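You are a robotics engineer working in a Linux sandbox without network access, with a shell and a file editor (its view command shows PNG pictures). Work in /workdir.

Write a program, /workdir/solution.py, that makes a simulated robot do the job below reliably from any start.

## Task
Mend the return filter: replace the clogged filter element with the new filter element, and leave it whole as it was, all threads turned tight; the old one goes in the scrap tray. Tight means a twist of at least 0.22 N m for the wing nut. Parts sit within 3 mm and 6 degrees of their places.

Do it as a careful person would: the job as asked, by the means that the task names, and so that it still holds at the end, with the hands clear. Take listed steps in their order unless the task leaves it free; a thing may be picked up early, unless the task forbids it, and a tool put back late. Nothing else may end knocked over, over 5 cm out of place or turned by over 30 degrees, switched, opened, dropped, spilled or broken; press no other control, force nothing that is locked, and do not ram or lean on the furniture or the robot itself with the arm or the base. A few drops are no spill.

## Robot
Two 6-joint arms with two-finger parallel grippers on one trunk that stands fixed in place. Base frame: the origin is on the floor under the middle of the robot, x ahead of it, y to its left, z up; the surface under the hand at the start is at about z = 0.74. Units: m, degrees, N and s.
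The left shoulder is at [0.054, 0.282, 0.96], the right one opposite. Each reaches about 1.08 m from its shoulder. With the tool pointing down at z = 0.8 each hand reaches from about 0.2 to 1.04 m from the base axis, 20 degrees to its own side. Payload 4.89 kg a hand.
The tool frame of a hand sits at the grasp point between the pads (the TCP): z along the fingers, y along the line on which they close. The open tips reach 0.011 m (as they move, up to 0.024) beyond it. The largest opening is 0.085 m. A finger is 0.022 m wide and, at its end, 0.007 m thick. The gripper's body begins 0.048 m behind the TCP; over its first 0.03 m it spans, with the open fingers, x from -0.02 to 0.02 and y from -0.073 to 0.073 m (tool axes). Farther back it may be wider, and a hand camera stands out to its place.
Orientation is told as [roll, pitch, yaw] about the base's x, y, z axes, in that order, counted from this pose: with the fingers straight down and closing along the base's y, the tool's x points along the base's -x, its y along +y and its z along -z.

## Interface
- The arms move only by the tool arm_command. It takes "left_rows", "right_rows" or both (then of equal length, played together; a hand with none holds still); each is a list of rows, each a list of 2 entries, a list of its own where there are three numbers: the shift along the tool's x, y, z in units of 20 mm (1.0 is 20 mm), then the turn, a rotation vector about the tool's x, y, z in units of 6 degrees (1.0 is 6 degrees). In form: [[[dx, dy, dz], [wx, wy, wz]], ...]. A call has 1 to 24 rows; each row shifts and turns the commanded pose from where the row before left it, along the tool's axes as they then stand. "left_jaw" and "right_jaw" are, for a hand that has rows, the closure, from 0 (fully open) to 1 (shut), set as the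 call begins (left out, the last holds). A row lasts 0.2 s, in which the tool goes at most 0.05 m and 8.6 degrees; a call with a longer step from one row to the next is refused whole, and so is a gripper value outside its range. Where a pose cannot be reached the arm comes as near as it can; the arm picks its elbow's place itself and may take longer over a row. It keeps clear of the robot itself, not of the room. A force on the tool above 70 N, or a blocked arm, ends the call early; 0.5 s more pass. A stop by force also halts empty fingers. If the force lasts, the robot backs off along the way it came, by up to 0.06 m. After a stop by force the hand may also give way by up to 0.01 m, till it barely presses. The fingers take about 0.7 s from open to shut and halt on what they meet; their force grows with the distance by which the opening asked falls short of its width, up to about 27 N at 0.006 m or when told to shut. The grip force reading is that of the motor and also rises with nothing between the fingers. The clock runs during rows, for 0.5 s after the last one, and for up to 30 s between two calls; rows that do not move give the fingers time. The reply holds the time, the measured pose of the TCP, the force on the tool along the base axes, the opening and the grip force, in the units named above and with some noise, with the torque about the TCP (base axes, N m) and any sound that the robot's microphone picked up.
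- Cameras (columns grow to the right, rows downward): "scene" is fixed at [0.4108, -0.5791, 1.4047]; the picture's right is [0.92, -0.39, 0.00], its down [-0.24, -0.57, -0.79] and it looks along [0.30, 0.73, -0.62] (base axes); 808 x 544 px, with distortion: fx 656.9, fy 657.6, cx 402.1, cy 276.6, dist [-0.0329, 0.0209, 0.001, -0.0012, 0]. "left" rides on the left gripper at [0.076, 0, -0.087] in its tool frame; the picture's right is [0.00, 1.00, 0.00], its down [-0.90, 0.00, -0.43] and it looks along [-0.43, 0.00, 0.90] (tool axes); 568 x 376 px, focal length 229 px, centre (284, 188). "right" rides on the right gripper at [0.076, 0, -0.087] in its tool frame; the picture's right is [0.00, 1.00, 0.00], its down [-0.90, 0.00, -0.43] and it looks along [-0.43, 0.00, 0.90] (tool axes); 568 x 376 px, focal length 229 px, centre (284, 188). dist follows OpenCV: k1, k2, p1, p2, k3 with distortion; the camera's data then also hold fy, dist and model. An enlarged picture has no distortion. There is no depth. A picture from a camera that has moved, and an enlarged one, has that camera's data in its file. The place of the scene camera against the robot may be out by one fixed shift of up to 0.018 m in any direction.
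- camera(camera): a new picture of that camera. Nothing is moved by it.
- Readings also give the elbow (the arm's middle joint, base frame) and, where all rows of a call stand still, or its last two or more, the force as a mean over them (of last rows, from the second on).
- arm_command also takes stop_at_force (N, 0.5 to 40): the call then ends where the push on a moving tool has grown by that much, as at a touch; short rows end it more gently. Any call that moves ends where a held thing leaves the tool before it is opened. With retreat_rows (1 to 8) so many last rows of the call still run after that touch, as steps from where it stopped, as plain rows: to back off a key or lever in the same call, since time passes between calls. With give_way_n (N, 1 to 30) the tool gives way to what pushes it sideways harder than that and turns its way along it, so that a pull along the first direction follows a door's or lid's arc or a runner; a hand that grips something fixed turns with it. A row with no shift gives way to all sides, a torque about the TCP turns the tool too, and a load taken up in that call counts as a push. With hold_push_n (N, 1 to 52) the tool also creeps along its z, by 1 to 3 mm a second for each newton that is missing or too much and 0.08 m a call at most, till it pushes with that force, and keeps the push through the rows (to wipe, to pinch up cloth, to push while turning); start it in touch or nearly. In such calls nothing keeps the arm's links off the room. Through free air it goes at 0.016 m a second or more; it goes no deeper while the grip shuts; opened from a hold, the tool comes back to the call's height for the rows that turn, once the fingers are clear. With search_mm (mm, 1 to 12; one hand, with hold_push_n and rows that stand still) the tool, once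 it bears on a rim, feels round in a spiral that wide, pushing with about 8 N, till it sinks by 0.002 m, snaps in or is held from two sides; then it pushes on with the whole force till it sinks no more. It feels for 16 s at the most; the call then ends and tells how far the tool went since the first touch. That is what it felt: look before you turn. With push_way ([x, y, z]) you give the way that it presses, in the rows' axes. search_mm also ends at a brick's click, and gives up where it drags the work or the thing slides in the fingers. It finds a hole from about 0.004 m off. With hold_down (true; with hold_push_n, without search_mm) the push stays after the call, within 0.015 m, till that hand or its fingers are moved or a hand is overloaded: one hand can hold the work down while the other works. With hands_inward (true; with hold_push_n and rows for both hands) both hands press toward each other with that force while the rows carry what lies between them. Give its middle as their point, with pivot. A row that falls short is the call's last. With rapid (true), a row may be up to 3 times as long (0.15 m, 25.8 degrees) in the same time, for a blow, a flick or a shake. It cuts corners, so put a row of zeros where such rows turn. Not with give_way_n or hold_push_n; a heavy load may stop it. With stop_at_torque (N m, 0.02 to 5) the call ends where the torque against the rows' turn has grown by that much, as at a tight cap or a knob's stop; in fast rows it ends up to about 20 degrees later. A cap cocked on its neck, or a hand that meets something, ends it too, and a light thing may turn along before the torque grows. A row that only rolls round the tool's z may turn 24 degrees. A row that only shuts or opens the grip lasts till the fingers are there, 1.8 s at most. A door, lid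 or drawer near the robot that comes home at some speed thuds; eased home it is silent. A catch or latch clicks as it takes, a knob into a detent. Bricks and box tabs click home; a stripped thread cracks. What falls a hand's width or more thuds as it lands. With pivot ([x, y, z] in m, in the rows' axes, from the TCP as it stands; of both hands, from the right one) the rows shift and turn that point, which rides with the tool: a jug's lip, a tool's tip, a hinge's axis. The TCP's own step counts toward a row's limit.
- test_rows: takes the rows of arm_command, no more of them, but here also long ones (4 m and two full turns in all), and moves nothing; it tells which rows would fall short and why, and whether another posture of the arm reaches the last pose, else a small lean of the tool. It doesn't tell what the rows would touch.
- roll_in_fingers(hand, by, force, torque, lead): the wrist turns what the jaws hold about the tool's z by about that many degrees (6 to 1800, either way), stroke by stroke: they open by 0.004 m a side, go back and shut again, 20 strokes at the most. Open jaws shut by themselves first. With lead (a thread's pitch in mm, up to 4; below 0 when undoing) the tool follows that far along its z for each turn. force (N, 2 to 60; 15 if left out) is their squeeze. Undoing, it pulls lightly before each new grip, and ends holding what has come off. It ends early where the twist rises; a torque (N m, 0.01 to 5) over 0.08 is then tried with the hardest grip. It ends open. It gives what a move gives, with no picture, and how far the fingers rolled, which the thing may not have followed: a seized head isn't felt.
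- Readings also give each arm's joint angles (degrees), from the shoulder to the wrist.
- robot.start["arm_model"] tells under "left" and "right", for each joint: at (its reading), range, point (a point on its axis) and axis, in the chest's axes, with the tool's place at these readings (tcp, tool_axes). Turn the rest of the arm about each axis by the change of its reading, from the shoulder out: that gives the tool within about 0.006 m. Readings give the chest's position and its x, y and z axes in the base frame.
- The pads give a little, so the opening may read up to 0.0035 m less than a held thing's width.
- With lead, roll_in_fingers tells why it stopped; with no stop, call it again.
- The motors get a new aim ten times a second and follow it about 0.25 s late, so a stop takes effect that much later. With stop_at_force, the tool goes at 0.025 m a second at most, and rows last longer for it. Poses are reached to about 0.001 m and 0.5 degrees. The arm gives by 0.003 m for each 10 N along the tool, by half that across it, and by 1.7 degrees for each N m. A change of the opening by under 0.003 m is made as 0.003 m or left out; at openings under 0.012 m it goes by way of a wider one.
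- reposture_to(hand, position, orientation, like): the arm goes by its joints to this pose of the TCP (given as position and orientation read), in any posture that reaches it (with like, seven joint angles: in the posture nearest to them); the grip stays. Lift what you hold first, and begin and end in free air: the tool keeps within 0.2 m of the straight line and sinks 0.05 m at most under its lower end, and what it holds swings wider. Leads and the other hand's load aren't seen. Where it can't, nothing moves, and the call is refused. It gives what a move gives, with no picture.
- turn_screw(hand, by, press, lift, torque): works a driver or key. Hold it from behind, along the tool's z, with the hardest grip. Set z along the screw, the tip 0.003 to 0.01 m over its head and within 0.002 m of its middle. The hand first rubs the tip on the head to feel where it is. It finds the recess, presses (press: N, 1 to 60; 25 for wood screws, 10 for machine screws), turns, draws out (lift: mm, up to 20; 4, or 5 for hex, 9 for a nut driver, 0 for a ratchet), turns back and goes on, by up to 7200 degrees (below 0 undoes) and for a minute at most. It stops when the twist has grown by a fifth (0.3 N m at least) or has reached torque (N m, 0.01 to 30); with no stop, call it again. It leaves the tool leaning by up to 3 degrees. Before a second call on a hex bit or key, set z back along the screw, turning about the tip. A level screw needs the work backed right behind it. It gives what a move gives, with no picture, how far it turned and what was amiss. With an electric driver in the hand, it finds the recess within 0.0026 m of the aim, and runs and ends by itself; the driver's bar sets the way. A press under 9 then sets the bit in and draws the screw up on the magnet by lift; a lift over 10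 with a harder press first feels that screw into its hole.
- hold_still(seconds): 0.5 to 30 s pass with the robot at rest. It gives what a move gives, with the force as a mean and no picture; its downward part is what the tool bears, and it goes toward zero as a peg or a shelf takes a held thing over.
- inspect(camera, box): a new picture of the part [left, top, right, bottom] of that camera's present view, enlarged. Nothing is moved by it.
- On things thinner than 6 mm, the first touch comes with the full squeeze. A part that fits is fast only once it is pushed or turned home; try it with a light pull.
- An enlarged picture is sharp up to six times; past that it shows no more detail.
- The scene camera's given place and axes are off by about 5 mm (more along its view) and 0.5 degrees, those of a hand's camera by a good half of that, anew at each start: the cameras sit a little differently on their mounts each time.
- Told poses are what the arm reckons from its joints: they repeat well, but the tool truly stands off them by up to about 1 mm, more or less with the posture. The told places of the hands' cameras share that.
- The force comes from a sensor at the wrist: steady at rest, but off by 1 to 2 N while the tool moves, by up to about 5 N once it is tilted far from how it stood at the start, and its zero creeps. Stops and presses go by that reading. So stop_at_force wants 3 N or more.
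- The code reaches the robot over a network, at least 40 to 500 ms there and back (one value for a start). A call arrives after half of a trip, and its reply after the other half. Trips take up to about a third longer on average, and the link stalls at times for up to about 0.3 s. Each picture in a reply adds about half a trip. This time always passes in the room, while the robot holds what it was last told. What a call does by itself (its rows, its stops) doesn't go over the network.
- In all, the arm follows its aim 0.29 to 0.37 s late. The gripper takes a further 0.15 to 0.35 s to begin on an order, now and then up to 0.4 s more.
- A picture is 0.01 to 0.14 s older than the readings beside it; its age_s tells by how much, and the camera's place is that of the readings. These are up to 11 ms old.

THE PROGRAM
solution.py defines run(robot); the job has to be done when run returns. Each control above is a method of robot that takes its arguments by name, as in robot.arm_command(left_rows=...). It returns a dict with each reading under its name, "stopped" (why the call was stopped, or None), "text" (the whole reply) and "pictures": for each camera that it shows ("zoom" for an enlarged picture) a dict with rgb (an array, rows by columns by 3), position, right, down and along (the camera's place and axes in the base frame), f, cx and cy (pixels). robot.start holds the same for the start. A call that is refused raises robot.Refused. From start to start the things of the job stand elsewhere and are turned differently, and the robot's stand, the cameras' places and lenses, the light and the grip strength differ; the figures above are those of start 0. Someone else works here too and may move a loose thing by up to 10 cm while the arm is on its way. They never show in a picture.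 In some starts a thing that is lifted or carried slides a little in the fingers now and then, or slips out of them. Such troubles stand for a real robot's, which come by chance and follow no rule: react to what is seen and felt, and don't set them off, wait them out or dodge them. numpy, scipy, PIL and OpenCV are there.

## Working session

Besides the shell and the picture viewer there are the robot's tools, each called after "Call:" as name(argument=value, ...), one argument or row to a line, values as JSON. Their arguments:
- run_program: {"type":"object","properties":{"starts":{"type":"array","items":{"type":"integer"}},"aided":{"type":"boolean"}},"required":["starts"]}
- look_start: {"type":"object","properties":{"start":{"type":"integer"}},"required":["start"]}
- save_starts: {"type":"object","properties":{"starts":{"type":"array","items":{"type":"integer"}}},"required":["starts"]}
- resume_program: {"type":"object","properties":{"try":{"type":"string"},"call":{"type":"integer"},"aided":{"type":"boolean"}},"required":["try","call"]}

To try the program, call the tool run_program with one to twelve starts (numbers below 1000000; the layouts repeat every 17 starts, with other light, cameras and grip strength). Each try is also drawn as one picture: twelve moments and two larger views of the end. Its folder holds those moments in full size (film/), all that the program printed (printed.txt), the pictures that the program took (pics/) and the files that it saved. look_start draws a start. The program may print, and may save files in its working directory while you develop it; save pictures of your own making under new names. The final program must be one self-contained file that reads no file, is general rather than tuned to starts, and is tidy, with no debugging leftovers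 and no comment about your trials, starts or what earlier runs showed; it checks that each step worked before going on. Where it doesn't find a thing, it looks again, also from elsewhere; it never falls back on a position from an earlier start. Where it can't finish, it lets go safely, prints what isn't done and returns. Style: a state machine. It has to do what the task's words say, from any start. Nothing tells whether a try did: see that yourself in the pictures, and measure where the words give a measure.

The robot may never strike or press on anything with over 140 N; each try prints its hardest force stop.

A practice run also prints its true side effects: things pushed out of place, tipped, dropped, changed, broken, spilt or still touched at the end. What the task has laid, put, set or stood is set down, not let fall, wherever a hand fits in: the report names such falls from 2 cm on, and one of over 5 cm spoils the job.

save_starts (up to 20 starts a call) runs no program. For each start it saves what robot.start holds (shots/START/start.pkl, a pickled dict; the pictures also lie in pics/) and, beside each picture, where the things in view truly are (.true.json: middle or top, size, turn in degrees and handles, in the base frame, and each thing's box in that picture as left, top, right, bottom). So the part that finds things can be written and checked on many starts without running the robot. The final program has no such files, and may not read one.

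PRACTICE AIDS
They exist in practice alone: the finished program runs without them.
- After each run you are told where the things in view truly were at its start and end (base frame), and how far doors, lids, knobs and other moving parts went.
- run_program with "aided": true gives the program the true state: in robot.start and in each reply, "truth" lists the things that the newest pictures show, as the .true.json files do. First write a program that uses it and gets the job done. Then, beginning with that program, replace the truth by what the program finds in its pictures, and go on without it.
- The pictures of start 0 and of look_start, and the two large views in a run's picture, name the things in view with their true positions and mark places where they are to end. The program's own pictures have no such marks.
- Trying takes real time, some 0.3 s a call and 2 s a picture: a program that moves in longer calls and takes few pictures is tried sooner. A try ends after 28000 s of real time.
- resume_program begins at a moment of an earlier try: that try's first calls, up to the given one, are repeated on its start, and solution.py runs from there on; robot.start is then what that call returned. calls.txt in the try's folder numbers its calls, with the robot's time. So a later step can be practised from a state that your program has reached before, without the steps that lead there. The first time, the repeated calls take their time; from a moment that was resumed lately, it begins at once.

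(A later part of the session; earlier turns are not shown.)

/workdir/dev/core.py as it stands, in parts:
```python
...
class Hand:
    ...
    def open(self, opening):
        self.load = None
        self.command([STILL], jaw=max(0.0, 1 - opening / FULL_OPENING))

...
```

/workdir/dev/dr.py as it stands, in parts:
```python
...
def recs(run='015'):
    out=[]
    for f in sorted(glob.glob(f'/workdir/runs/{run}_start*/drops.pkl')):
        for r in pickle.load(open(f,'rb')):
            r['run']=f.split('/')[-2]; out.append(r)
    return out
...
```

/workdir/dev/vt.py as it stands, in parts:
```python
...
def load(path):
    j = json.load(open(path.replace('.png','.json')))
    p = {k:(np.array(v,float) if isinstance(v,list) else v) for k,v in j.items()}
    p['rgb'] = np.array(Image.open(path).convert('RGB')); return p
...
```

```bash
cd /workdir && sed -n 520,1219p dev/core.py
```

```text
        tools = [tool_axes(*pose[3:]) for pose in poses]
        askew = turn_between(self.axes, tools[0])
        if turn or length < 0.02 or stops or np.linalg.norm(askew) < 0.4:
            askew = np.zeros(3)
        count = len(poses) - 1
        rows = [[(tools[i].T @ (path[i + 1] - path[i]) / 0.02).tolist(),
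                 ((turn_between(tools[i], tools[i + 1]) + askew / count) / 6).tolist()]
                for i in range(count)]
        for first in range(0, count, 24):
            last = min(first + 24, count)
            self.aim, (self.yaw, self.lean) = path[last], poses[last, 3:]
            if self.command(rows[first:last], **stops):
                return True
        miss = self.position - self.aim
        self.aim = self.aim + min(1.0, 0.25 + 2 * length + 1e5 * miss @ miss) * miss
        return False

    def settle(self, target):
        """Go to a point nearby, and correct for the arm's play."""
        for _ in range(5):
            self.aim = self.position
            self.move(target)
            if apart(self.position, target) < 0.0004:
                return

    def lift(self, height, **options):
        return self.move(self.aim + height * UP, **options)

    def lower_to_touch(self, z, step):
        """Go straight down to a level at most. True if something stopped the tool."""
        touched = math.inf
        while self.lift(z - self.aim[2], step=step, stop_at_force=4):
            if self.position[2] < z + 0.0062 or touched - self.position[2] < 0.001:
                return True
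            touched = self.position[2]
        return False

    def open(self, opening):
        self.load = None
        self.command([STILL], jaw=max(0.0, 1 - opening / FULL_OPENING))

    def close(self):
        self.command([STILL], jaw=1.0)

    def holds(self, part):
        return self.read("opening") > part.width / 2 - 0.002

    def feel(self):
        """The mean force on the tool and the torque about the upright, at rest."""
        self.command([STILL] * 4)
        return self.read("ft_force"), self.read("ft_torque")[2]

    def view(self, picture):
        """A picture as a view. It also tells the tool's pose afresh."""
        picture = dict(picture, position=picture["position"] - self.bias)
        self.axes = camera_axes(picture) @ self.lens.T
        self.position = picture["position"] - self.axes @ CAMERA
        return View(picture, self.mount)

    def picture(self):
        return self.view(self.robot.camera(camera=self.side)["pictures"][self.side])

    def zoom(self, point, radius):
        """An enlarged view of what lies within a radius of a point."""
        right, down, along = (self.axes @ self.lens).T
        whole = dict(self.first_view.picture, right=right, down=down, along=along,
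                     position=self.position + self.axes @ CAMERA)
        pixels = View(whole, self.mount).pixels(point + radius * circle(16))
        frame = np.array(whole["rgb"].shape[1::-1])
        size = frame * np.clip((np.ptp(pixels, axis=0) / frame).max(), 1 / 6, 1)
        corner = np.clip((pixels.min(axis=0) + pixels.max(axis=0) - size) / 2, 0, frame - size)
        box = [int(value) for value in np.append(corner, corner + size)]
        return self.view(self.robot.inspect(camera=self.side, box=box)["pictures"]["zoom"])

    def see(self, rings, face, span, drops=None):
        """Look for a face near where it is expected: the view and the best fit."""
        if drops is None:
            drops = (0.0,) if self.calibrated else UNSURE_DEPTH
        slack = span + 0.4 * np.ptp(drops) + 0.002
        view = self.zoom(face - np.mean(drops) * UP, ring_size(rings) + slack)
        return view, fit_rings(view, rings, face, span, drops)


# ---------------------------------------------------------------- the job

class State(Enum):
    SURVEY = auto()
    ALIGN = auto()
    UNDO = auto()
    STRIP = auto()
    SCRAP = auto()
    BUILD = auto()
    TIGHTEN = auto()
    CHECK = auto()
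    RECOVER = auto()
    DONE = auto()


MOST_SETBACKS = 14
SURVEY_POINTS = ((0.72, 0.22), (0.55, 0.25), (0.78, 0.4), (0.78, 0.15), (0.6, 0.5))
VANTAGES = ((0.07, 0, 0), (-0.07, 0, 0.1), (0, 0.14, 0.06), (0, -0.14, 0.06), (-0.2, 0, 0.1))
# The gripper as discs in the tool's plane: x, y, radius, and height over the TCP.
GRIPPER = ((0, 0.05, 0.02, 0.02), (0, -0.05, 0.02, 0.02), (0, 0.055, 0.025, 0.045),
           (0, -0.055, 0.025, 0.045), (0, 0, 0.045, 0.07), (0.076, 0, 0.035, 0.06))
# Where a bore is tried on the stud, in the tool's plane, in millimetres from where it should go.
TRIES = ((0, 0), (0, 0), (1.3, 0), (-1.3, 0), (0, 1.3), (0, -1.3), (2.5, 0), (-2.5, 0))


class Job:
    """The state machine, and what it knows about where the parts are."""

    def __init__(self, robot):
        self.robot = robot
        self.hands = [Hand(robot, "left"), Hand(robot, "right")]
        self.main = None                  # the hand that works on the filter
        self.busy = None                  # the hand that is out over the table
        self.stud = None                  # its tip
        self.stud_fresh = False           # whether it was seen since it was last touched
        self.tray = None
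        self.spots = None                 # where parts may be laid out
        self.stack = [OLD] + OVER_ELEMENT  # what is on the stud, from the bottom up
        self.lying = {}                   # the foot of each part on the table
        self.old_foot = None
        self.scrapped = self.tight = False

    def run(self):
        steps = {State.SURVEY: self.survey, State.ALIGN: self.align, State.UNDO: self.undo,
                 State.STRIP: self.strip, State.SCRAP: self.scrap, State.BUILD: self.build,
                 State.TIGHTEN: self.tighten, State.CHECK: self.check,
                 State.RECOVER: self.recover}
        state, setbacks = State.SURVEY, 0
        while state is not State.DONE:
            try:
                state = steps[state]() or self.next_state()
            except (Setback, self.robot.Refused) as setback:
                print(f"{state.name}: {setback}")
                state, setbacks = State.RECOVER, setbacks + 1
                if setbacks > MOST_SETBACKS:
                    self.give_up()
                    return
        print("The filter is mended, and the clogged element is in the scrap tray.")

    def next_state(self):
        if self.main is None:
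            return State.SURVEY
        if not self.main.calibrated:
            return State.ALIGN
        if OLD in self.stack:
            return State.UNDO if NUT in self.stack else State.STRIP
        if not self.scrapped:
            return State.SCRAP
        if NUT not in self.stack:
            return State.BUILD
        return State.CHECK if self.tight else State.TIGHTEN

    # ------------------------------------------------------------ states

    def survey(self):
        """Find the filter, the new element, the tray and room on the table."""
        views = [hand.first_view for hand in self.hands]
        middle = np.array([0.75, 0.0])
        filters, elements, trays = [], [], []
        for x, y in SURVEY_POINTS:
            for hand in self.hands:
                self.busy = hand
                hand.move(np.array([x, y * hand.outward, 1.1]), yaw=0)
                view = hand.picture()
                views.append(view)
                filters += self.scan(hand, view, FILTER_RINGS, at_level(middle, STUD_TIP), 0.5)
                elements += self.scan(hand, view, NEW.rings, at_level(middle, TABLE + NEW.face), 0.5)
                tray = find_tray(view, middle, 0.55)
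                if tray is not None:
                    trays.append((apart(tray, view.place), tray))
            if filters and elements and trays:
                break
        else:
            raise Setback("the filter, the new element or the tray is not to be seen")
        self.stud = at_level(max(filters, key=lambda fit: fit.score).centre, STUD_TIP)
        self.lying[NEW] = at_level(max(elements, key=lambda fit: fit.score).centre, TABLE)
        self.tray = min(trays, key=lambda entry: entry[0])[1]
        self.spots = open_spots(views)
        self.main = max(self.hands, key=lambda hand: hand.spare_reach(self.stud))
        self.busy = self.other(self.main)

    def align(self):
        """Learn how the main hand's camera sits, and with that where the stud is."""
        self.stud = self.calibrate(self.use(self.main), FILTER_RINGS, self.stud)
        self.stud_fresh = True

    def undo(self):
        """Run the wing nut off by half turns, and lay it out."""
        hand = self.use(self.main)
        spot = self.choose_spot(hand, NUT, 90, self.stud)
        foot = self.come_to_nut(hand)
        for _ in range(20):
            self.grip_nut(hand, foot, -50)
            foot = self.turn_nut(hand, foot, max(90.0, hand.yaw + 45))
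            if foot[2] > TABLE + NUT.seat + THREAD - 0.0012 and not self.nut_on_thread(hand):
                self.lift_off(hand, hand.position - (NUT.grip + finger_length(NUT.width)) * UP)
                hand.lift(0, yaw=90)
                self.set_down(hand, spot)
                return
        raise Setback("the wing nut doesn't come off")

    def strip(self):
        """Take the top part off the stud, and lay it out unless it is the old element."""
        hand, part = self.use(self.main), self.stack[-1]
        self.rise(hand)
        hand.open(part.width + 0.02)
        if part is OLD:
            self.find_tray(hand)
        else:
            spot = self.choose_spot(hand, part, 0, self.stud)
        self.find_stud(hand)
        foot = at_level(self.stud, TABLE + part.seat)
        _, fit = hand.see(part.rings, foot + part.face * UP, 0.003)
        if fit.score > GOOD_FIT and part is not SPRING:
            foot = at_level(fit.centre, foot[2])
        self.grasp(hand, part, foot)
        self.lift_off(hand, foot)
        if part is not OLD:
            self.set_down(hand, spot)

    def scrap(self):
        """Stand the old element in the tray."""
        hand = self.main
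        if hand.spare_reach(self.tray + 0.1 * UP) < 0.015:
            hand = max(self.hands, key=lambda hand: hand.spare_reach(self.tray))
        self.fetch(hand, OLD)
        for _ in range(3):
            self.carry(hand, self.tray)
            tray = find_tray(hand.picture(), self.tray, 0.2)
            if tray is None or apart(tray, self.tray) < 0.02:
                break
            self.tray = tray
        self.set_down(hand, self.tray)
        self.find_tray(hand)
        self.locate(hand, OLD)
        self.note_if_scrapped()
        if not self.scrapped:
            raise Setback("the old element isn't in the tray")

    def build(self):
        """Put the next part on the stud."""
        hand, part = self.main, ([NEW] + OVER_ELEMENT)[len(self.stack)]
        if not self.stud_fresh:
            self.find_stud(self.use(hand))
        self.fetch(hand, part)
        self.carry(hand, self.stud)
        self.check_hold(hand)
        if part is NUT:
            self.start_nut(hand)
            return
        self.thread(hand, TABLE + part.seat)
        hand.open(part.width + 0.02)
        self.stack.append(part)
        self.find_stud(hand)

    def tighten(self):
        """Run the wing nut down by half turns, and pull it tight."""
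        hand = self.use(self.main)
        foot = self.come_to_nut(hand)
        _, idle = hand.feel()
        for _ in range(22):
            self.grip_nut(hand, foot, 50)
            nearly = foot[2] < TABLE + NUT.seat + 0.002
            end = min(-90.0, hand.yaw - 45)
            foot = self.turn_nut(hand, foot, end, turn_step=10 if nearly else 22.5,
                                 stop_at_torque=0.12)
            if hand.reply["stopped"] or hand.read("ft_torque")[2] - idle > 0.12:
                self.tight = self.pull_tight(hand, idle)
                if self.tight:
                    hand.open(NUT.girth + 0.013)
                    return
        raise Setback("the wing nut doesn't get tight")

    def check(self):
        """See that the filter stands as it did and the old element is in the tray."""
        hand = self.use(self.main)
        self.travel(hand, self.stud)
        _, fit = hand.see(FILTER_RINGS, self.stud, 0.004)
        if fit.score < GOOD_FIT:
            self.tight = False
            raise Setback("the filter doesn't look as it did")
        self.retire(hand)
        return State.DONE

    def recover(self):
        """Get the hand empty and clear, and find out where a lost part went."""
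        hand = self.busy
        hand.note(self.robot.hold_still(seconds=2))
        part, self.stud_fresh = hand.load, False
        if part and hand.holds(part):
            self.set_down(hand, self.choose_spot(hand, part, hand.yaw, hand.position))
            return
        lost_at = at_level(hand.position, TABLE)
        hand.open(part.width + 0.02 if part else max(0.055, hand.read("opening") + 0.015))
        self.rise(hand)
        if part:
            self.lying[part] = lost_at
            if apart(lost_at, self.stud) < 0.03 and self.is_on_stud(hand, part):
                del self.lying[part]
                self.stack.append(part)
            else:
                self.locate(hand, part)
                self.note_if_scrapped()

    def give_up(self):
        """Set down what is held, get the hands clear and say what is left to do."""
        for hand in self.hands:
            try:
                if hand.load:
                    hand.load = None
                    hand.lower_to_touch(TABLE + 0.02, 0.003)
                hand.open(min(FULL_OPENING, max(0.055, hand.read("opening") + 0.015)))
                self.retire(hand)
            except (Setback, self.robot.Refused) as setback:
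                print(f"The {hand.side} hand could not be got clear: {setback}")
        if not self.scrapped:
            print("Not done: the clogged filter element isn't in the scrap tray.")
        for part in [NEW] + OVER_ELEMENT:
            if part not in self.stack:
                print(f"Not done: the {part.name} isn't in its place.")
        if not self.tight:
            print("Not done: the wing nut hasn't been tightened.")

    # ------------------------------------------------------------ getting about

    def other(self, hand):
        return self.hands[1 - self.hands.index(hand)]

    def use(self, hand):
        if self.busy is not hand:
            self.retire(self.busy)
            self.busy = hand
        return hand

    def retire(self, hand):
        self.rise(hand)
        hand.move(np.array([0.5, 0.42 * hand.outward, 1.05]), yaw=0)

    @staticmethod
    def rise(hand):
        if hand.position[2] < TRAVEL - 0.003:
            hand.lift(TRAVEL - hand.aim[2])

    def travel(self, hand, point, yaw=None, higher=0.0):
        """Take the empty hand over a point."""
        self.rise(hand)
        hand.move(at_level(point, TRAVEL + higher), yaw)

    def things(self, but):
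        """What stands on the table, as upright cylinders: x, y, radius and top."""
< truncated lines 354-386 >
...ay[:, 2] = np.where(gaps < 0.01, levels, TABLE + 0.008).max(axis=(1, 2)) + 0.014
        if way[0, 2] > here[2] + 0.003:
            hand.lift(way[0, 2] - here[2], step=0.025)
        way[0, 2] = max(way[0, 2], here[2])
        while len(way) > 1:
            slopes = (way[1:, 2] - way[0, 2]) / np.arange(1, len(way))
            way = way[1 + np.flatnonzero(slopes >= slopes.max() - 1e-9)[-1]:]
            hand.move(way[0] - hand.hold)

    # ------------------------------------------------------------ finding things

    def calibrate(self, hand, rings, face):
        """Look at a face from several sides to learn the camera's mount; returns its place."""
        sightings = []
        for yaw, higher in ((0, 0.07), (0, 0), (80, 0), (-80, 0)):
            self.travel(hand, face, higher=higher)
            hand.lift(0, yaw=yaw)
            view, fit = hand.see(rings, face, 0.014)
            if fit.score < GOOD_FIT:
                continue
            sightings.append((view, fit.centre))
            hand.mount, face, miss = solve_mount(sightings, face[2])
        if len(sightings) < 4 or miss > 0.0007:
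            hand.mount = np.zeros(6)
            raise Setback(f"the {hand.side} camera's views don't agree")
        hand.calibrated = True
        return face

    @staticmethod
    def scan(hand, view, rings, around, span, taken=()):
        """Good fits from close looks at the likely places in a view, other than taken ones."""
        places = [place for place in likely_places(view, rings, around, span)
                  if all(apart(place, foot) > 0.015 for foot in taken)]
        for place in places:
            _, fit = hand.see(rings, place, 0.006 if hand.calibrated else 0.012)
            if fit.score > GOOD_FIT:
                return [fit]
        return []

    def locate(self, hand, part):
        """Find a part on the table, first where it was and then round about."""
        face = self.lying[part] + part.face * UP
        taken = [foot for other, foot in self.lying.items() if other is not part] + [self.stud]
        if self.scrapped:
            taken.append(self.old_foot)
        for x, y, higher in VANTAGES:
            self.travel(hand, face + (x, y, 0), yaw=0, higher=higher)
            _, fit = hand.see(part.rings, face, 0.014)
            if fit.score < GOOD_FIT:
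                span = 0.3 if higher else 0.14
                fits = self.scan(hand, hand.zoom(face, span), part.rings, face, span, taken)
                if not fits:
                    continue
                fit = fits[0]
            self.lying[part] = at_level(fit.centre, self.lying[part][2])
            return
        raise Setback(f"the {part.name} is not to be seen")

    def find_stud(self, hand):
        self.travel(hand, self.stud, yaw=None if apart(hand.position, self.stud) < 0.01 else 0)
        for span in (0.003, 0.012):
            _, fit = hand.see(STUD_RINGS, self.stud, span)
            if fit.score > GOOD_FIT:
                self.stud, self.stud_fresh = fit.centre, True
                return
        raise Setback("the stud is not to be seen")

    def find_tray(self, hand):
        """Get over the tray, looking again until it is where it was last seen."""
        for x, y, higher in VANTAGES:
            for _ in range(3):
                self.travel(hand, self.tray + (x, y, 0), yaw=0, higher=higher)
                tray = find_tray(hand.picture(), self.tray, 0.3)
                if tray is None:
                    break
                moved, self.tray = apart(tray, self.tray), tray
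                if moved < 0.015:
                    return
        raise Setback("the scrap tray is not to be seen")

    def is_on_stud(self, hand, part):
        self.travel(hand, self.stud, yaw=0)
        foot = TABLE + part.seat + (THREAD if part is NUT else 0)
        return hand.see(part.rings, at_level(self.stud, foot + part.face), 0.004)[1].score > GOOD_FIT

    def note_if_scrapped(self):
        if OLD in self.lying and apart(self.lying[OLD], self.tray) < 0.045:
            self.old_foot, self.scrapped = self.lying.pop(OLD), True

    # ------------------------------------------------------------ picking and placing

    def fetch(self, hand, part):
        """Get a loose part into this hand, by way of the other one if it is out of reach."""
        other = self.other(hand)
        for _ in range(5):
            if other.load is part:
                goal = self.tray if part is OLD else self.stud
                spot = self.choose_spot(other, part, other.yaw, (other.position + goal) / 2, hand)
                self.set_down(other, spot)
            if hand.load is not part:
                grasp = self.lying[part] + 0.07 * UP
                near = hand.spare_reach(grasp) > min(0.01, other.spare_reach(grasp))
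                self.pick(self.use(hand if near else other), part)
            if hand.load is part:
                return
        raise Setback(f"the {part.name} can't be reached")

    def pick(self, hand, part):
        """Grip a part on the table, unless it turns out to lie beyond this hand's reach."""
        self.rise(hand)
        hand.open(part.width + 0.02)
        self.locate(hand, part)
        foot = self.lying[part]
        if not hand.calibrated:
            foot = self.calibrate(hand, part.rings, foot + part.face * UP) - part.face * UP
        if hand.spare_reach(foot + 0.05 * UP) < -0.003:
            return
        yaws = sorted(range(-90, 91, 15), key=abs)
        if part is NUT:
            wings = half_turn_near(self.wings(hand, foot), 40)
            yaws = [yaw for yaw in (wings, wings - 180, wings + 180) if abs(yaw) < 135]
        yaw = max(yaws, key=lambda yaw: min(0.012, self.clearance(foot, yaw, part)))
        self.travel(hand, foot, yaw)
        hand.move(foot + (part.face + 0.045) * UP)
        _, fit = hand.see(part.rings, foot + part.face * UP, 0.006)
        if fit.score < GOOD_FIT:
            raise Setback(f"the {part.name} is no longer where it was")
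        if part is not SPRING or apart(fit.centre, foot) > 0.003:
            foot = at_level(fit.centre, foot[2])
        self.grasp(hand, part, foot)
        del self.lying[part]
        self.take_load(hand, part, foot)

    @staticmethod
    def grasp(hand, part, foot):
        """Bring the open fingers down around a part, and close them on it."""
        target = foot + (part.grip + finger_length(part.width)) * UP
        hand.move(target + (part.face - part.grip + 0.004) * UP)
        if hand.move(target, step=0.004, stop_at_force=6):
            raise Setback(f"something is in the way at the {part.name}")
        hand.close()
        if abs(hand.read("opening") - part.width) > 0.003:
            raise Setback(f"the fingers didn't close on the {part.name}")

    @staticmethod
    def take_load(hand, part, foot):
        """Note how a gripped part sits in the fingers, while it still stands where it stood."""
        _, fit = hand.see(part.rings, foot + part.face * UP, 0.003)
        face = fit.centre if fit.score > GOOD_FIT else foot + part.face * UP
        hand.load, hand.sighted = part, hand.axes.T @ (face - hand.position)
        hand.held = hand.sighted + part.face * UP
        if part is SPRING:  # seen aslant, a coil doesn't show its true middle
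            hand.held[:2] = hand.axes[:, 0] @ (foot - hand.position), 0

    def lift_off(self, hand, foot):
        """Ease the gripped top part off its seat."""
        self.take_load(hand, self.stack.pop(), foot)
        self.stud_fresh = False
        hand.lift(0.012, step=0.004)

    @staticmethod
    def check_hold(hand):
        """See that the load sits in the fingers as it did, or how far it has slid down."""
        part = hand.load
        slides = np.arange(-0.001, part.face - part.grip, 0.0001)
        size = ring_size(part.rings) + 0.5 * slides[-1] + 0.003
        middle = hand.sighted + slides.mean() * UP
        view = hand.zoom(hand.position + hand.axes @ middle, size)
        face = hand.position + hand.axes @ hand.sighted
        edges = Edges(Plan(view, face - slides.mean() * UP, size), 0.00025)
        points, ways = ring_outline(part.rings, view.place - face)
        scores = np.array([edges.score(face - slide * UP + points, ways) for slide in slides])
        best = np.argmax(scores + 0.1 * (slides < 0.001))
        if scores[best] < GOOD_FIT:
            raise Setback(f"the {part.name} has shifted in the fingers")
        hand.held, hand.sighted = (point + slides[best] * UP for point in (hand.held, hand.sighted))

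    def choose_spot(self, hand, part, yaw, near, taker=None):
        """A free spot for a part, near a point and well within the reach of who needs it."""
        cost = apart(self.spots, near)
        cost += 20 * np.maximum(0, 0.02 - self.clearance(self.spots, yaw, part))
        for other, foot in self.lying.items():
            gap = 0.11 if other in (OLD, NEW) else (part.girth + other.girth) / 2 + 0.03
            cost += 20 * np.maximum(0, gap - apart(self.spots, foot))
        for user in {hand, taker or self.main}:
            cost += 5 * np.maximum(0, apart(self.spots, user.base) + 0.07 - reach_at(TRAVEL))
        for _ in range(min(6, len(cost))):
            spot = self.spots[cost.argmin()]
            if hand.load:
                return spot
            self.travel(hand, spot, yaw=0)
            plan = Plan(hand.picture(), spot, 0.06, 0.002)
            if bare_table(plan)[apart(plan.points, spot) < part.girth / 2 + 0.005].all():
                return spot
            cost[apart(self.spots, spot) < 0.04] = math.inf
        raise Setback(f"there is no room for the {part.name}")

    def set_down(self, hand, spot):
        """Carry the load to a spot, lower it until it stands, and let go."""
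        part = hand.load
        self.carry(hand, spot)
        slack = part.face - part.grip + 0.003
        level = spot[2] - hand.hold[2]
        if hand.position[2] > level + slack + 0.01:
            hand.lift(level + slack + 0.003 - hand.aim[2], step=0.02)
        hand.lower_to_touch(level - 0.005, 0.0018)
        if not -0.004 < hand.position[2] - level < slack:
            self.spots = self.spots[apart(self.spots, spot) > 0.04]
            raise Setback(f"the {part.name} didn't come to stand")
        self.lying[part] = at_level(hand.position + hand.hold, spot[2])
        hand.open(part.width + 0.02)
        self.rise(hand)

    # ------------------------------------------------------------ work on the stud

    def thread(self, hand, seat):
        """Lower the load over the stud to its seat, trying round about where it catches."""
        part = hand.load
        end = seat - hand.hold[2]
        bore = STUD_TIP - hand.hold[2] - (part.face - 0.003 if part is HOUSING else 0)
        self.stud_fresh = False
        if part is HOUSING:
            hand.settle(at_level(self.stud - hand.hold, hand.position[2]))
            if hand.lower_to_touch(bore + 0.005, 0.003):
                raise Setback("the housing doesn't go over the element")
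        for x, y in TRIES:
            aside = hand.axes @ (x, y, 0) / 1000
            hand.settle(at_level(self.stud - hand.hold + aside, bore + 0.005))
            for level, step in ((bore - 0.007, 0.0015), (end + 0.008, 0.003), (end - 0.004, 0.0015)):
                if level < hand.position[2] and hand.lower_to_touch(level, step):
                    break
            if abs(hand.position[2] - end) < 0.0025:
                return
            hand.lift(bore + 0.005 - hand.aim[2], step=0.01)
        raise Setback(f"the {part.name} doesn't go down on the stud")

    def wings(self, hand, foot):
        face = foot + NUT.face * UP
        angle = wing_angle(hand.zoom(face + 0.004 * UP, 0.028), face)
        if angle is None:
            raise Setback("the nut's wings are not to be seen")
        return angle

    def come_to_nut(self, hand):
        """Get the open hand over the nut on the stud; returns the nut's foot."""
        hand.open(NUT.girth + 0.013)
        if apart(hand.position, self.stud) > 0.005:
            self.travel(hand, self.stud)
        drops = np.arange(-THREAD - 0.002, 0.0011, 0.001)
        _, fit = hand.see(NUT.rings, self.stud, 0.003, drops)
        if fit.score < GOOD_FIT:
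            raise Setback("the wing nut is not to be seen on the stud")
        return at_level(self.stud, max(TABLE + NUT.seat, fit.centre[2] - NUT.face))

    def grip_nut(self, hand, foot, near_yaw):
        """Take the nut by its hub with the wings along the pads."""
        hand.open(NUT.girth + 0.013)
        yaw = half_turn_near(self.wings(hand, foot), near_yaw)
        target = foot + (NUT.grip + finger_length(NUT.width)) * UP
        if hand.position[2] > target[2] + 0.004:
            hand.move(target + 0.012 * UP)
            if hand.move(target, step=0.004, stop_at_force=6):
                raise Setback("something is in the way at the wing nut")
        hand.move(target, yaw)
        hand.close()
        if abs(hand.read("opening") - NUT.width) > 0.003:
            raise Setback("the fingers didn't close on the wing nut")

    @staticmethod
    def turn_nut(hand, foot, yaw, **options):
        """Turn the gripped nut to a yaw, following its thread; returns its foot then."""
        before = hand.yaw
        lowest = TABLE + NUT.seat - foot[2]
        hand.lift(max(lowest, PITCH * (yaw - before) / 360), yaw=yaw, **options)
        return foot + max(lowest, PITCH * (hand.yaw - before) / 360) * UP

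    @staticmethod
    def nut_on_thread(hand):
        """Whether the gripped nut resists a light pull. If so, the pull is taken back."""
        idle, _ = hand.feel()
        pulled = 0.0
        while pulled < 0.004:
            hand.lift(0.0011)
            pulled += 0.0011
            if hand.feel()[0][2] - idle[2] < -2.0:
                hand.lift(-pulled)
                return True
        return False

    def start_nut(self, hand):
        """Set the nut on the stud's tip and turn it until the thread holds it."""
        for _ in range(3):
            hand.lift(STUD_TIP + 0.008 - hand.hold[2] - hand.aim[2])
            hand.lift(0, yaw=120)
            self.thread(hand, TABLE + NUT.seat + THREAD)
            hand.lift(-0.0008)
            self.turn_nut(hand, hand.position + hand.hold, -120)
            hand.lift(0.0008)
            if self.nut_on_thread(hand):
                hand.open(NUT.girth + 0.013)
                self.stack.append(NUT)
                return
        raise Setback("the wing nut doesn't take the thread")

    @staticmethod
    def pull_tight(hand, idle):
        """Turn the gripped nut on in small steps. True once it bears the wanted twist at rest."""
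        last = max(-140.0, hand.yaw - 90)
        while (twist := hand.feel()[1] - idle) < TIGHT and hand.yaw > last:
            hand.lift(0, yaw=hand.yaw - np.clip(40 * (TIGHT - twist), 2.5, 12))
        return twist >= TIGHT


def run(robot):
    Job(robot).run()
```

```bash
cd /workdir && cat dev/harness.py && cat dev/drop.py && cat dev/build.sh && cat dev/dr.py && cat /tmp/tp.py
```

```text
# ======== development harness (not part of the program) ========
import pickle as _pk, time as _time, traceback as _tb
np.set_printoptions(precision=4, suppress=True, linewidth=200)
_LOG = []
def _log(*a):
    _LOG.append(' '.join(str(x) for x in a))
    if len(_LOG) % 20 == 0: _flush()
def _flush():
    open('log.txt', 'w').write('\n'.join(_LOG) + '\n')
    _pk.dump(_FITS, open('fits.pkl', 'wb'))
_FITS = []
_N = dict(call=0, zoom=0, truth=[])
class _Proxy:
    def __init__(s, robot): s._r = robot; s.start = robot.start; s.Refused = robot.Refused
    def __getattr__(s, name):
        f = getattr(s._r, name)
        def call(**k):
            try: r = f(**k)
            except Exception as e:
                _log('  REFUSED', name, e); raise
            _N['call'] += 1
            if name in ('inspect', 'camera'):
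                if name == 'inspect':
                    _N['zoom'] += 1; r['pictures']['zoom']['n'] = _N['zoom']
                _N['truth'] = r.get('truth', []); _N['reply'] = {k: v for k, v in r.items() if k != 'pictures'}
                _log(f"{_N['call']} {name} z{_N['zoom']} {k.get('box','')}")
                return r
            h = 'left' if 'left_rows' in k else 'right' if 'right_rows' in k else _N.get('h', 'left'); _N['h'] = h
            rows = k.get(h + '_rows', []); _N['pose'] = (h, r[h+'_position'], r[h+'_orientation'])
            d = np.sum([x[0] for x in rows], 0) * 20 if rows else 0; w = np.sum([x[1] for x in rows], 0) * 6 if rows else 0
            extra = [l for l in r['text'].split('\n') if l.strip() and not l.startswith(('left_', 'right_', 'clock', 'chest', 'left joints', 'right joints', 'truth')) and 'changed by as much' not in l and 'mean' not in l[:40]]
            _log(f"{_N['call']} t={r['clock']:.0f} {h[0]} n{len(rows)} d={np.round(d,1)} w={np.round(w,1)}", *(f'{a[-6:]}={b:.2f}' for a, b in k.items() if 'rows' not in a),
                 f"p={r[h+'_position']} o={r[h+'_orientation']} F={r[h+'_ft_force']} Tz={r[h+'_ft_torque'][2]} op={r[h+'_opening']} g={r[h+'_grasp_force']}",
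                 ('STOP ' + str(r['stopped'])[:90]) if r['stopped'] else '', ' | '.join(e[:110] for e in extra if not (r['stopped'] and str(r['stopped'])[:20] in e)))
            return r
        return call
def _name(rings):
    for n, v in globals().items():
        if isinstance(v, Part) and v.rings is rings and n != 'NEW': return 'ELEM' if n == 'OLD' else n
    return 'STUD' if rings is STUD_RINGS else 'FILTER' if rings is FILTER_RINGS else '?'
_fit = fit_rings
def fit_rings(view, rings, guess, span, drops=(0.0,)):
    f = _fit(view, rings, guess, span, drops); _N['view'] = view
    n = _name(rings); key = dict(ELEM='element', STUD='head', FILTER='head').get(n, n.lower())
    tr = [t for t in _N['truth'] if key in t['name'] and t.get('centre') is not None and not (key == 'element' and 'spring' in t['name'])]
    tr = min(tr, key=lambda t: apart(t['centre'], f.centre)) if tr else None
    _log(f"      FIT {n} z{view.picture.get('n')} score={f.score:.2f} c={f.centre} dg={np.round((f.centre-guess)*1000,2)}", f"T {tr['centre']} {tr.get('foot_top_z')} tilt {tr.get('tilt')}" if tr else '')
    _FITS.append(dict(n=view.picture.get('n'), name=n, place=view.place, axes=view.axes, guess=guess, span=span, drops=drops, fit=tuple(f), truth=tr, pose=_N.get('pose'), where=[x.name for x in _tb.extract_stack()[-5:-1]]))
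    return f
def _wrap(owner, name, show=None):
    f = getattr(owner, name) if owner is not None else globals()[name]
    static = owner is not None and isinstance(owner.__dict__[name], staticmethod)
    def g(*a, **k):
        if show is None: _log('>>', name, *[x.name if isinstance(x, Part) else x.side for x in a if isinstance(x, (Part, Hand))])
        try: r = f(*a, **k)
        except Setback as e:
            if not hasattr(e, 'told'): e.told = True; _log('!! SETBACK', name, e)
            raise
        if show: _log('     ', name, show(r, *a))
        return r
    if owner is None: globals()[name] = g
    else: setattr(owner, name, staticmethod(g) if static else g)
for _n in 'survey align undo strip scrap build tighten check recover give_up pick choose_spot carry set_down thread locate start_nut grasp calibrate'.split(): _wrap(Job, _n)
_ch = Job.check_hold
def _hold(h):
    b = h.held
    try: _ch(h)
    finally: _log(f'      HOLD {h.load.name} held={np.round(b*1000,2)} slid={1000*(h.held-b)[2]:.1f}', [(t['centre'], t['tilt']) for t in _N['truth'] if t['name'] == h.load.name], h.position + h.hold)
Job.check_hold = staticmethod(_hold)
_wrap(Job, 'nut_on_thread', lambda r, *a: r)
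_wrap(None, 'wing_angle', lambda r, *a: (r, [t['yaw'] for t in _N['truth'] if 'nut' in t['name']], [t['foot_top_z'][0] for t in _N['truth'] if 'nut' in t['name']], round(a[1][2]-.011, 4)))
_wrap(None, 'solve_mount', lambda r, *a: (np.round(r[0][:3]*1000, 2), np.round(np.degrees(r[0][3:]), 2), r[1], round(r[2]*1000, 2)))
_wrap(None, 'find_tray', lambda r, *a: r)
_wrap(None, 'likely_places', lambda r, *a: [np.round(p[:2], 3).tolist() for p in r])
_run = run
def run(robot):
    try: _run(_Proxy(robot))
    except BaseException:
        _log(_tb.format_exc()); raise
    finally: _flush()


# ======== drop experiment (practice only) ========
import random as _rnd
_D = dict(armed=None, recs=[])
_mv = Hand.move
class _Dropped(Exception): pass
def _move(h, target, *a, **k):
    if h.load and _D['armed'] is not None and not k.get('stop_at_force'):
        L = np.linalg.norm(target - h.aim)
        if _D['armed'] > L:
            _D['armed'] -= L
        else:
            mid = h.aim + (target - h.aim) * _D['armed'] / max(L, 1e-6)
            _D['armed'] = None
            _mv(h, mid)
            part = h.load; h.load = None
            _D['at'] = h.position + h.hold; _D['dir'] = (target - mid)
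            cmd = h.command
            h.command = lambda rows, jaw=None, **s: cmd(rows, jaw=1 - (part.width + 0.0015) / FULL_OPENING, **s)
            try: _mv(h, target)
            except Setback as e: _log('dropmove', e)
            finally: del h.command
            raise _Dropped()
    return _mv(h, target, *a, **k)
Hand.move = _move
def _truth(name):
    t = [t for t in _N['truth'] if t['name'] == name]
    return t[0] if t else None
def _after(job, hand, part, phase):
    hand.note(job.robot.hold_still(seconds=3))
    hand.open(0.07); job.rise(hand)
    lost = _D['at']; pics = []
    def rec(kind, view):
        pics.append(dict(kind=kind, picture=view.picture, mount=hand.mount, truth=list(_N['truth'])))
    t = None
    for x, y, hi in ((0.07, 0, 0.1), (-0.1, 0, 0.15), (0.05, 0.25, 0.15), (0.05, -0.25, 0.15)):
        job.travel(hand, lost + (x, y, 0), yaw=0, higher=hi)
        rec('wide', hand.picture()); t = _truth(part.name)
        if t: break
    if t and t['centre'][2] > 0.7:
        c = np.array(t['centre']) + np.random.uniform(-0.004, 0.004, 3) * (1, 1, 0)
        for x, y, hi in ((0.07, 0, 0.0), (0.0, 0, 0)):
            job.travel(hand, c + (x, y, 0), yaw=0, higher=hi)
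            rec('wide', hand.picture())
            rec('close', hand.zoom(c, max(girth(part), part.face) * 0.75 + 0.015))
        t = _truth(part.name) or t
    _D['recs'].append(dict(part=part.name, phase=phase, at=lost, truth=t, pics=pics, stud=job.stud, lying={p.name: f for p, f in job.lying.items()}, tray=job.tray))
    _pk.dump(_D['recs'], open('drops.pkl', 'wb'))
    _log('DROP', part.name, phase, 'h=%.3f' % (lost[2] - TABLE), 'fromstud=%.3f' % apart(lost, job.stud), t and (t['centre'], 'tilt', t['tilt'], 'rolled %.3f' % apart(t['centre'], lost)))
    return t
def _exp(robot):
    job = Job(robot); job.survey(); job.align(); hand = job.main
    _rnd.seed(int(1e6 * job.stud[0]))
    while job.stack:
        part = job.stack[-1]; phase = 'strip'
        _D['armed'] = _rnd.uniform(0.06, 0.24) + 0.06 * (part in (HOUSING, OLD))
        try:
            (job.undo if part is NUT else job.strip)()
            if part is OLD: job.set_down(hand, job.choose_spot(hand, part, 0, job.stud))
            t = dict(centre=job.lying[part] + part.face / 2 * UP, tilt=0)
        except _Dropped:
            t = _after(job, hand, part, phase)
        for k in range(2):
            if t is None or t['centre'][2] < 0.7: job.lying.pop(part, None); break
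            if apart(t['centre'], job.stud) < 0.004 and t['tilt'] < 5 and part is not NUT:
                job.stack.append(part); break
            job.lying[part] = at_level(t['centre'], TABLE)
            if 5 < t['tilt'] < 175 or t['centre'][2] > TABLE + part.face / 2 + 0.006 or k == 1: break
            _D['armed'] = None
            try:
                job.pick(hand, part)
                if hand.load is not part: break
                _D['armed'] = _rnd.uniform(0.02, 0.17)
                job.carry(hand, job.stud)
                _D['armed'] = None
                job.set_down(hand, job.choose_spot(hand, part, hand.yaw, job.stud)); break
            except _Dropped:
                t = _after(job, hand, part, 'build')
            except Setback as e:
                _log('exp', e); hand.open(0.08); job.rise(hand); break
_run = _exp
#!/bin/sh
cd /workdir; cat dev/core.py dev/harness.py > solution.py; python3 -c "import solution" && echo built
import pickle,glob,numpy as np,cv2
def recs(run='015'):
    out=[]
    for f in sorted(glob.glob(f'/workdir/runs/{run}_start*/drops.pkl')):
        for r in pickle.load(open(f,'rb')):
            r['run']=f.split('/')[-2]; out.append(r)
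    return out
def sheet(ims,cols,w=284,path='/tmp/m.png'):
    T=[]
    for im,txt in ims:
        im=cv2.resize(np.ascontiguousarray(im),(w,int(w*im.shape[0]/im.shape[1])),interpolation=cv2.INTER_AREA)
        cv2.putText(im,txt,(3,12),cv2.FONT_HERSHEY_SIMPLEX,0.4,(255,0,255),1); T.append(im)
    while len(T)%cols: T.append(np.zeros_like(T[0]))
    cv2.imwrite(path,np.vstack([np.hstack(T[i:i+cols]) for i in range(0,len(T),cols)])[...,::-1])
import sys,time; sys.path.insert(0,'/workdir/dev')
from dr import *
from pose import *
from multiprocessing import Pool
cv2.setNumThreads(1)
R=recs(); PARTS={p.name:p for p in [OLD]+OVER_ELEMENT}
def one(i):
    r=R[i]; t=r['truth']
    if not t or t['centre'][2]<.7: return None
    p=[p for p in r['pics'] if p['kind']=='close'][0]; v=View(p['picture'],p['mount']); part=PARTS[r['part']]
    c=np.array(t['centre']); t0=time.time()
    near=apart(c,r['stud'])<.09
    res=fit_pose(v,part,v.on_level(c,TABLE+height(part)/2)+(.003,-.002,0),0.01,.87 if near else TABLE+.007)
    s=f"{i:3} {part.name[-7:]:8} tilt{t['tilt']:4} z{c[2]:.3f} {time.time()-t0:.1f}s "
    for k,(cs,po) in sorted(res.items(),key=lambda e:-e[1][1].score):
        s+=f"| {k} {cs:.2f} {po.score:.2f} "
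        if po.score==max(x[1].score for x in res.values()):
            s+=f"e={np.round((po.middle-c)*1000).astype(int)} tilt={np.degrees(np.arccos(po.axis[2])):.0f} "
            if k=='side': s+=f"dh={(np.degrees(np.arctan2(po.axis[1],po.axis[0]))-t['yaw'])%180-90:.0f} "
    return part.name,t['tilt'],s
if __name__=='__main__':
    with Pool(4) as P: out=[o for o in P.map(one,range(len(R))) if o]
    for o in sorted(out): print(o[2])
```

```bash
cd /workdir && sed -n 868,912p dev/core.py && sed -n 1,200p dev/pose.py | head -150
```

```text
        self.rise(hand)
        hand.move(at_level(point, TRAVEL + higher), yaw)

    def things(self, but):
        """What stands on the table, as upright cylinders: x, y, radius and top."""
        things = [(self.stud, 0.004, STUD_TIP), (self.stud, 0.062, HEAD_TOP),
                  (self.stud, 0.087, TABLE + 0.012), (self.tray, 0.09, TRAY_RIM)]
        feet = {part: at_level(self.stud, TABLE + part.seat) for part in self.stack}
        things += [(foot, part.girth / 2, foot[2] + part.face + 0.008 * (part is NUT))
                   for part, foot in {**feet, **self.lying}.items() if part is not but]
        return np.array([(*place[:2], radius, top) for place, radius, top in things])

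    def encounters(self, points, yaw, part, opening):
        """The gripper and a part in it against the things about, for the TCP over each point.

        Returns the sideways gap of each piece to each thing, and the level of the part's
        foot at which that piece just clears that thing.
        """
        tips = -finger_length(part.width)
        pieces = np.array([(0, 0, part.girth / 2, tips - part.grip), *GRIPPER,
                           *((0, side * (opening / 2 + 0.005), 0.013, tips) for side in (1, -1))])
        places = points[..., None, :2] + pieces[:, :2] @ tool_axes(yaw)[:2, :2].T
        things = self.things(part)
        gaps = apart(places[..., None, :], things) - pieces[:, 2:3] - things[:, 2]
        return gaps, things[:, 3] - (pieces[:, 3:] - pieces[0, 3])

    def clearance(self, feet, yaw, part):
        """How near the open gripper comes to other things around a part with its foot there."""
        gaps, levels = self.encounters(feet, yaw, part, part.width + 0.02)
        low = feet[..., 2, None, None] < levels + 0.005
        return np.where(low, gaps, 1.0).min(axis=(-2, -1))

    def carry(self, hand, place):
        """Carry the load over a place by a short, low way that clears what stands between."""
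        part, here = hand.load, hand.aim + hand.hold
        way = np.linspace(here, place, 2 + int(apart(here, place) / 0.004))
        gaps, levels = self.encounters(way, hand.yaw, part, part.width)
        way[:, 2] = np.where(gaps < 0.01, levels, TABLE + 0.008).max(axis=(1, 2)) + 0.014
        if way[0, 2] > here[2] + 0.003:
            hand.lift(way[0, 2] - here[2], step=0.025)
        way[0, 2] = max(way[0, 2], here[2])
        while len(way) > 1:
            slopes = (way[1:, 2] - way[0, 2]) / np.arange(1, len(way))
            way = way[1 + np.flatnonzero(slopes >= slopes.max() - 1e-9)[-1]:]
            hand.move(way[0] - hand.hold)
from core import *
# side: edges that show on the side: hoops as (radius, depth), flank as a line through (radius, depth)
SIDE = {
 'element': (((22.3,0.3),(22.3,3),(22.3,41),(22.3,43.7)), ((22.1,1),(22.1,43))),
 'housing': (((28.1,1),(29.5,25.5),(29.5,34),(29.4,85)), ((29.6,4),(29.6,84))),
 'spring': (((8.5,.7),(8.5,3.3),(8.5,6),(8.5,8.7),(8.5,11.3)), ((8.7,0),(8.7,12))),
 'nut': (((8.5,0.2),(8.5,10.8)), ((8,9.5),(13.3,7.5),(20.3,-1.5),(19.3,-8),(12.7,-8),(8,0))),
}
def side_of(part):
    if part is SPRING: return SIDE['spring']
    for k,v in SIDE.items():
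        if k in part.name: return v
UNDER={HOUSING:((29.2,85,ALL),(26.9,85,ALL)), NUT:((8.05,11,ALL),(5.03,11,ALL))}
def height(part): return part.face+0.008*(part is NUT)
def polyline(corners, step=0.0007):
    lines=[np.linspace(a,b,2+int(np.linalg.norm(b-a)/step)) for a,b in zip(corners,corners[1:])]
    return np.concatenate([(l[1:]+l[:-1])/2 for l in lines]), np.concatenate([np.diff(l,axis=0) for l in lines])
def side_outline(part, to_camera):
    """Upright, around the face"""
    hoops, flank = side_of(part)
    front = at_level(to_camera,0); front/=np.linalg.norm(front)
    across=np.cross(UP,front)
    fan=np.radians(np.linspace(-65,65,14))
    fan=np.outer(np.cos(fan),front)+np.outer(np.sin(fan),across)
    curves=[r*fan-d*UP for r,d in hoops]
    curves+=[np.array([s*r*across-d*UP for r,d in flank]) for s in (1,-1)]
    out=[polyline(c/1000) for c in curves]
    P,W=(np.concatenate(x) for x in zip(*out))
    return P,W/np.linalg.norm(W,axis=1,keepdims=True)
Pose=namedtuple('Pose','middle axis score')
def scores(self, points, ways, centre, span):
    home = self.plan.index(centre)
    index=self.plan.index(centre + points)
    cells = np.rint(index - home).astype(int)
    wanted = self.doubled(self.plan.index(centre+points + 1e-4 * ways) - index)
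    reach = np.abs(cells).max()
    kernel = np.zeros((2 * reach + 1, 2 * reach + 1, 2), np.float32)
    np.add.at(kernel, tuple((cells + reach).T), wanted / len(points))
    sc = sum(cv2.filter2D(self.field[..., k], -1, kernel[..., k], borderType=cv2.BORDER_CONSTANT) for k in (0, 1))
    sc[apart(self.plan.points, self.plan.point(home)) > span] = -1
    return sc
def fit_pose(view, part, guess, span, highest=TABLE, tol=(0.0006,0.0003), dbg=None, taken=()):
    h=height(part); size=math.hypot(h,girth(part))/2
    to_face=(part.face-h/2)*UP
    plan=Plan(view, at_level(guess,TABLE+h/2), span+1.6*size+0.004, max(0.0003,(span+size)/200))
    coarse=Edges(plan,tol[0])
    sight=view.place-plan.centre
    H=[]
    P,W=ring_outline(part.rings,sight)
    for z in np.arange(TABLE,highest+1e-6,0.006): H.append(('up',z+h/2,np.eye(3),P+to_face,W))
    if part in UNDER:
        P,W=ring_outline(UNDER[part],sight); H.append(('down',TABLE+h/2,turned(np.array([0,1,0]),180),P+to_face,W))
    if side_of(part):
        for a in range(0,360 if part in UNDER else 180,6):
            T=turned(UP,a)@turned(np.array([0,1,0]),90)
            P,W=side_outline(part,T.T@(UP if part is NUT else sight)); H.append(('side',TABLE+part.width/2,T,P+to_face,W))
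    best={}
    for kind,z,T,P,W in H:
        s=scores(coarse,P@T.T,W@T.T,view.on_level(plan.centre,z),span)
        if kind not in best or s.max()>best[kind][0]:
            best[kind]=(s.max(),view.on_level(plan.point(np.unravel_index(s.argmax(),s.shape)),z),T,P,W)
    res={}
    for kind,(s,m,T,P,W) in best.items():
        fine=Edges(Plan(view,m,1.3*size+0.006),tol[1])
        ray=(m-view.place)/(m-view.place)[2]
        def pose(x):
            return m+0.0005*np.array([x[0],x[1],0])+0.003*x[2]*ray, T@Rotation.from_rotvec([.05*x[3],.05*x[4],0]).as_matrix()
        def cost(x):
            c,Q=pose(x); return -fine.score(c+P@Q.T,W@Q.T)
        r=optimize.minimize(cost,np.zeros(5),method='Nelder-Mead',options=dict(xatol=.1,fatol=1e-3,initial_simplex=np.eye(6,5,-1)))
        c,Q=pose(r.x); res[kind]=(s,Pose(c,Q[:,2],-r.fun))
    return res
```

```bash
cd /workdir && ls shots | head -3 && python3 -c "
import pickle,numpy as np
s=pickle.load(open('shots/0/start.pkl','rb'))
for k in ('left','right'):
    m=s['arm_model'][k]
    for kk,v in m.items(): print(k,kk,np.round(np.array(v,float),3).tolist())
"; python3 - <<'E'
import sys; sys.path.insert(0,'/workdir/dev')
from dr import *
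R=recs()
d=sorted((float(np.hypot(*(np.array(r['truth']['centre'])-r['at'])[:2])),r['part'][-7:],r['truth']['tilt']) for r in R if r['truth'])
print([(round(a,2),b,c) for a,b,c in d if a>0.07])
print(len(d))
E
grep -m3 -n "joint" runs/014_start16/calls.txt | cut -c1-300
```

```text
0
1
10
left at [2.64, 0.46, 0.0, 94.79, 95.25, 89.98, 2.66]
left range [[-170.0, 170.0], [-95.0, 112.0], [0.0, 0.0], [2.0, 164.0], [-66.0, 273.0], [-170.0, 170.0], [-175.0, 175.0]]
left point [[0.06, 0.42, 0.0], [0.054, 0.282, 0.0], [0.054, 0.282, 0.0], [0.063, 0.413, 0.425], [0.453, 0.395, 0.389], [0.447, 0.268, 0.389], [0.547, 0.263, 0.289]]
left axis [[0.0, 0.0, -1.0], [0.046, 0.999, 0.0], [0.0, 0.0, 0.0], [0.046, 0.999, 0.0], [-0.046, -0.999, 0.0], [0.999, -0.046, 0.0], [-0.0, 0.0, 1.0]]
left slides [0.0, 0.0, 0.0, 0.0, 0.0, 0.0, 0.0]
left tcp [0.547, 0.263, 0.147]
left tool_axes [[-1.0, -0.0, -0.0], [-0.0, 1.0, -0.0], [0.0, -0.0, -1.0]]
right at [9.43, -0.14, 0.0, 95.8, 95.6, 89.99, 9.41]
right range [[-170.0, 170.0], [-95.0, 112.0], [0.0, 0.0], [2.0, 164.0], [-66.0, 273.0], [-170.0, 170.0], [-175.0, 175.0]]
right point [[0.06, -0.42, 0.0], [0.037, -0.284, 0.0], [0.037, -0.284, 0.0], [0.058, -0.413, 0.425], [0.443, -0.349, 0.386], [0.422, -0.224, 0.386], [0.52, -0.208, 0.286]]
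right axis [[0.0, 0.0, 1.0], [-0.164, 0.986, 0.0], [0.0, 0.0, 0.0], [-0.164, 0.986, 0.0], [0.164, -0.986, 0.0], [-0.986, -0.164, 0.001], [-0.001, 0.0, -1.0]]
right slides [0.0, 0.0, 0.0, 0.0, 0.0, 0.0, 0.0]
right tcp [0.52, -0.208, 0.144]
right tool_axes [[-1.0, -0.0, 0.001], [-0.0, 1.0, 0.0], [-0.001, 0.0, -1.0]]
[(0.07, 'et ring', 0), (0.07, ' spring', 0), (0.08, 'element', 90), (0.09, 'ss disc', 16), (0.09, 'housing', 90), (0.09, 'ing nut', 90), (0.1, 'ing nut', 114), (0.1, ' collar', 0), (0.11, 'ing nut', 90), (0.11, 'housing', 180), (0.11, 'et ring', 0), (0.12, 'element', 180), (0.12, 'element', 90), (0.13, 'et ring', 180), (0.13, 'housing', 90), (0.14, 'ing nut', 0), (0.14, 'housing', 180), (0.15, 'ss disc', 0), (0.16, 'ss disc', 180), (0.19, 'housing', 90), (0.19, ' spring', 0), (0.21, 'housing', 90), (0.22, ' collar', 0), (0.22, 'ss disc', 180), (0.22, 'et ring', 166), (0.23, 'housing', 90), (0.24, ' spring', 90), (0.25, 'housing', 180), (0.25, 'ss disc', 180), (0.28, 'housing', 90), (0.3, 'ss disc', 180), (0.53, 'ss disc', 0), (0.75, 'ss disc', 93)]
123
```

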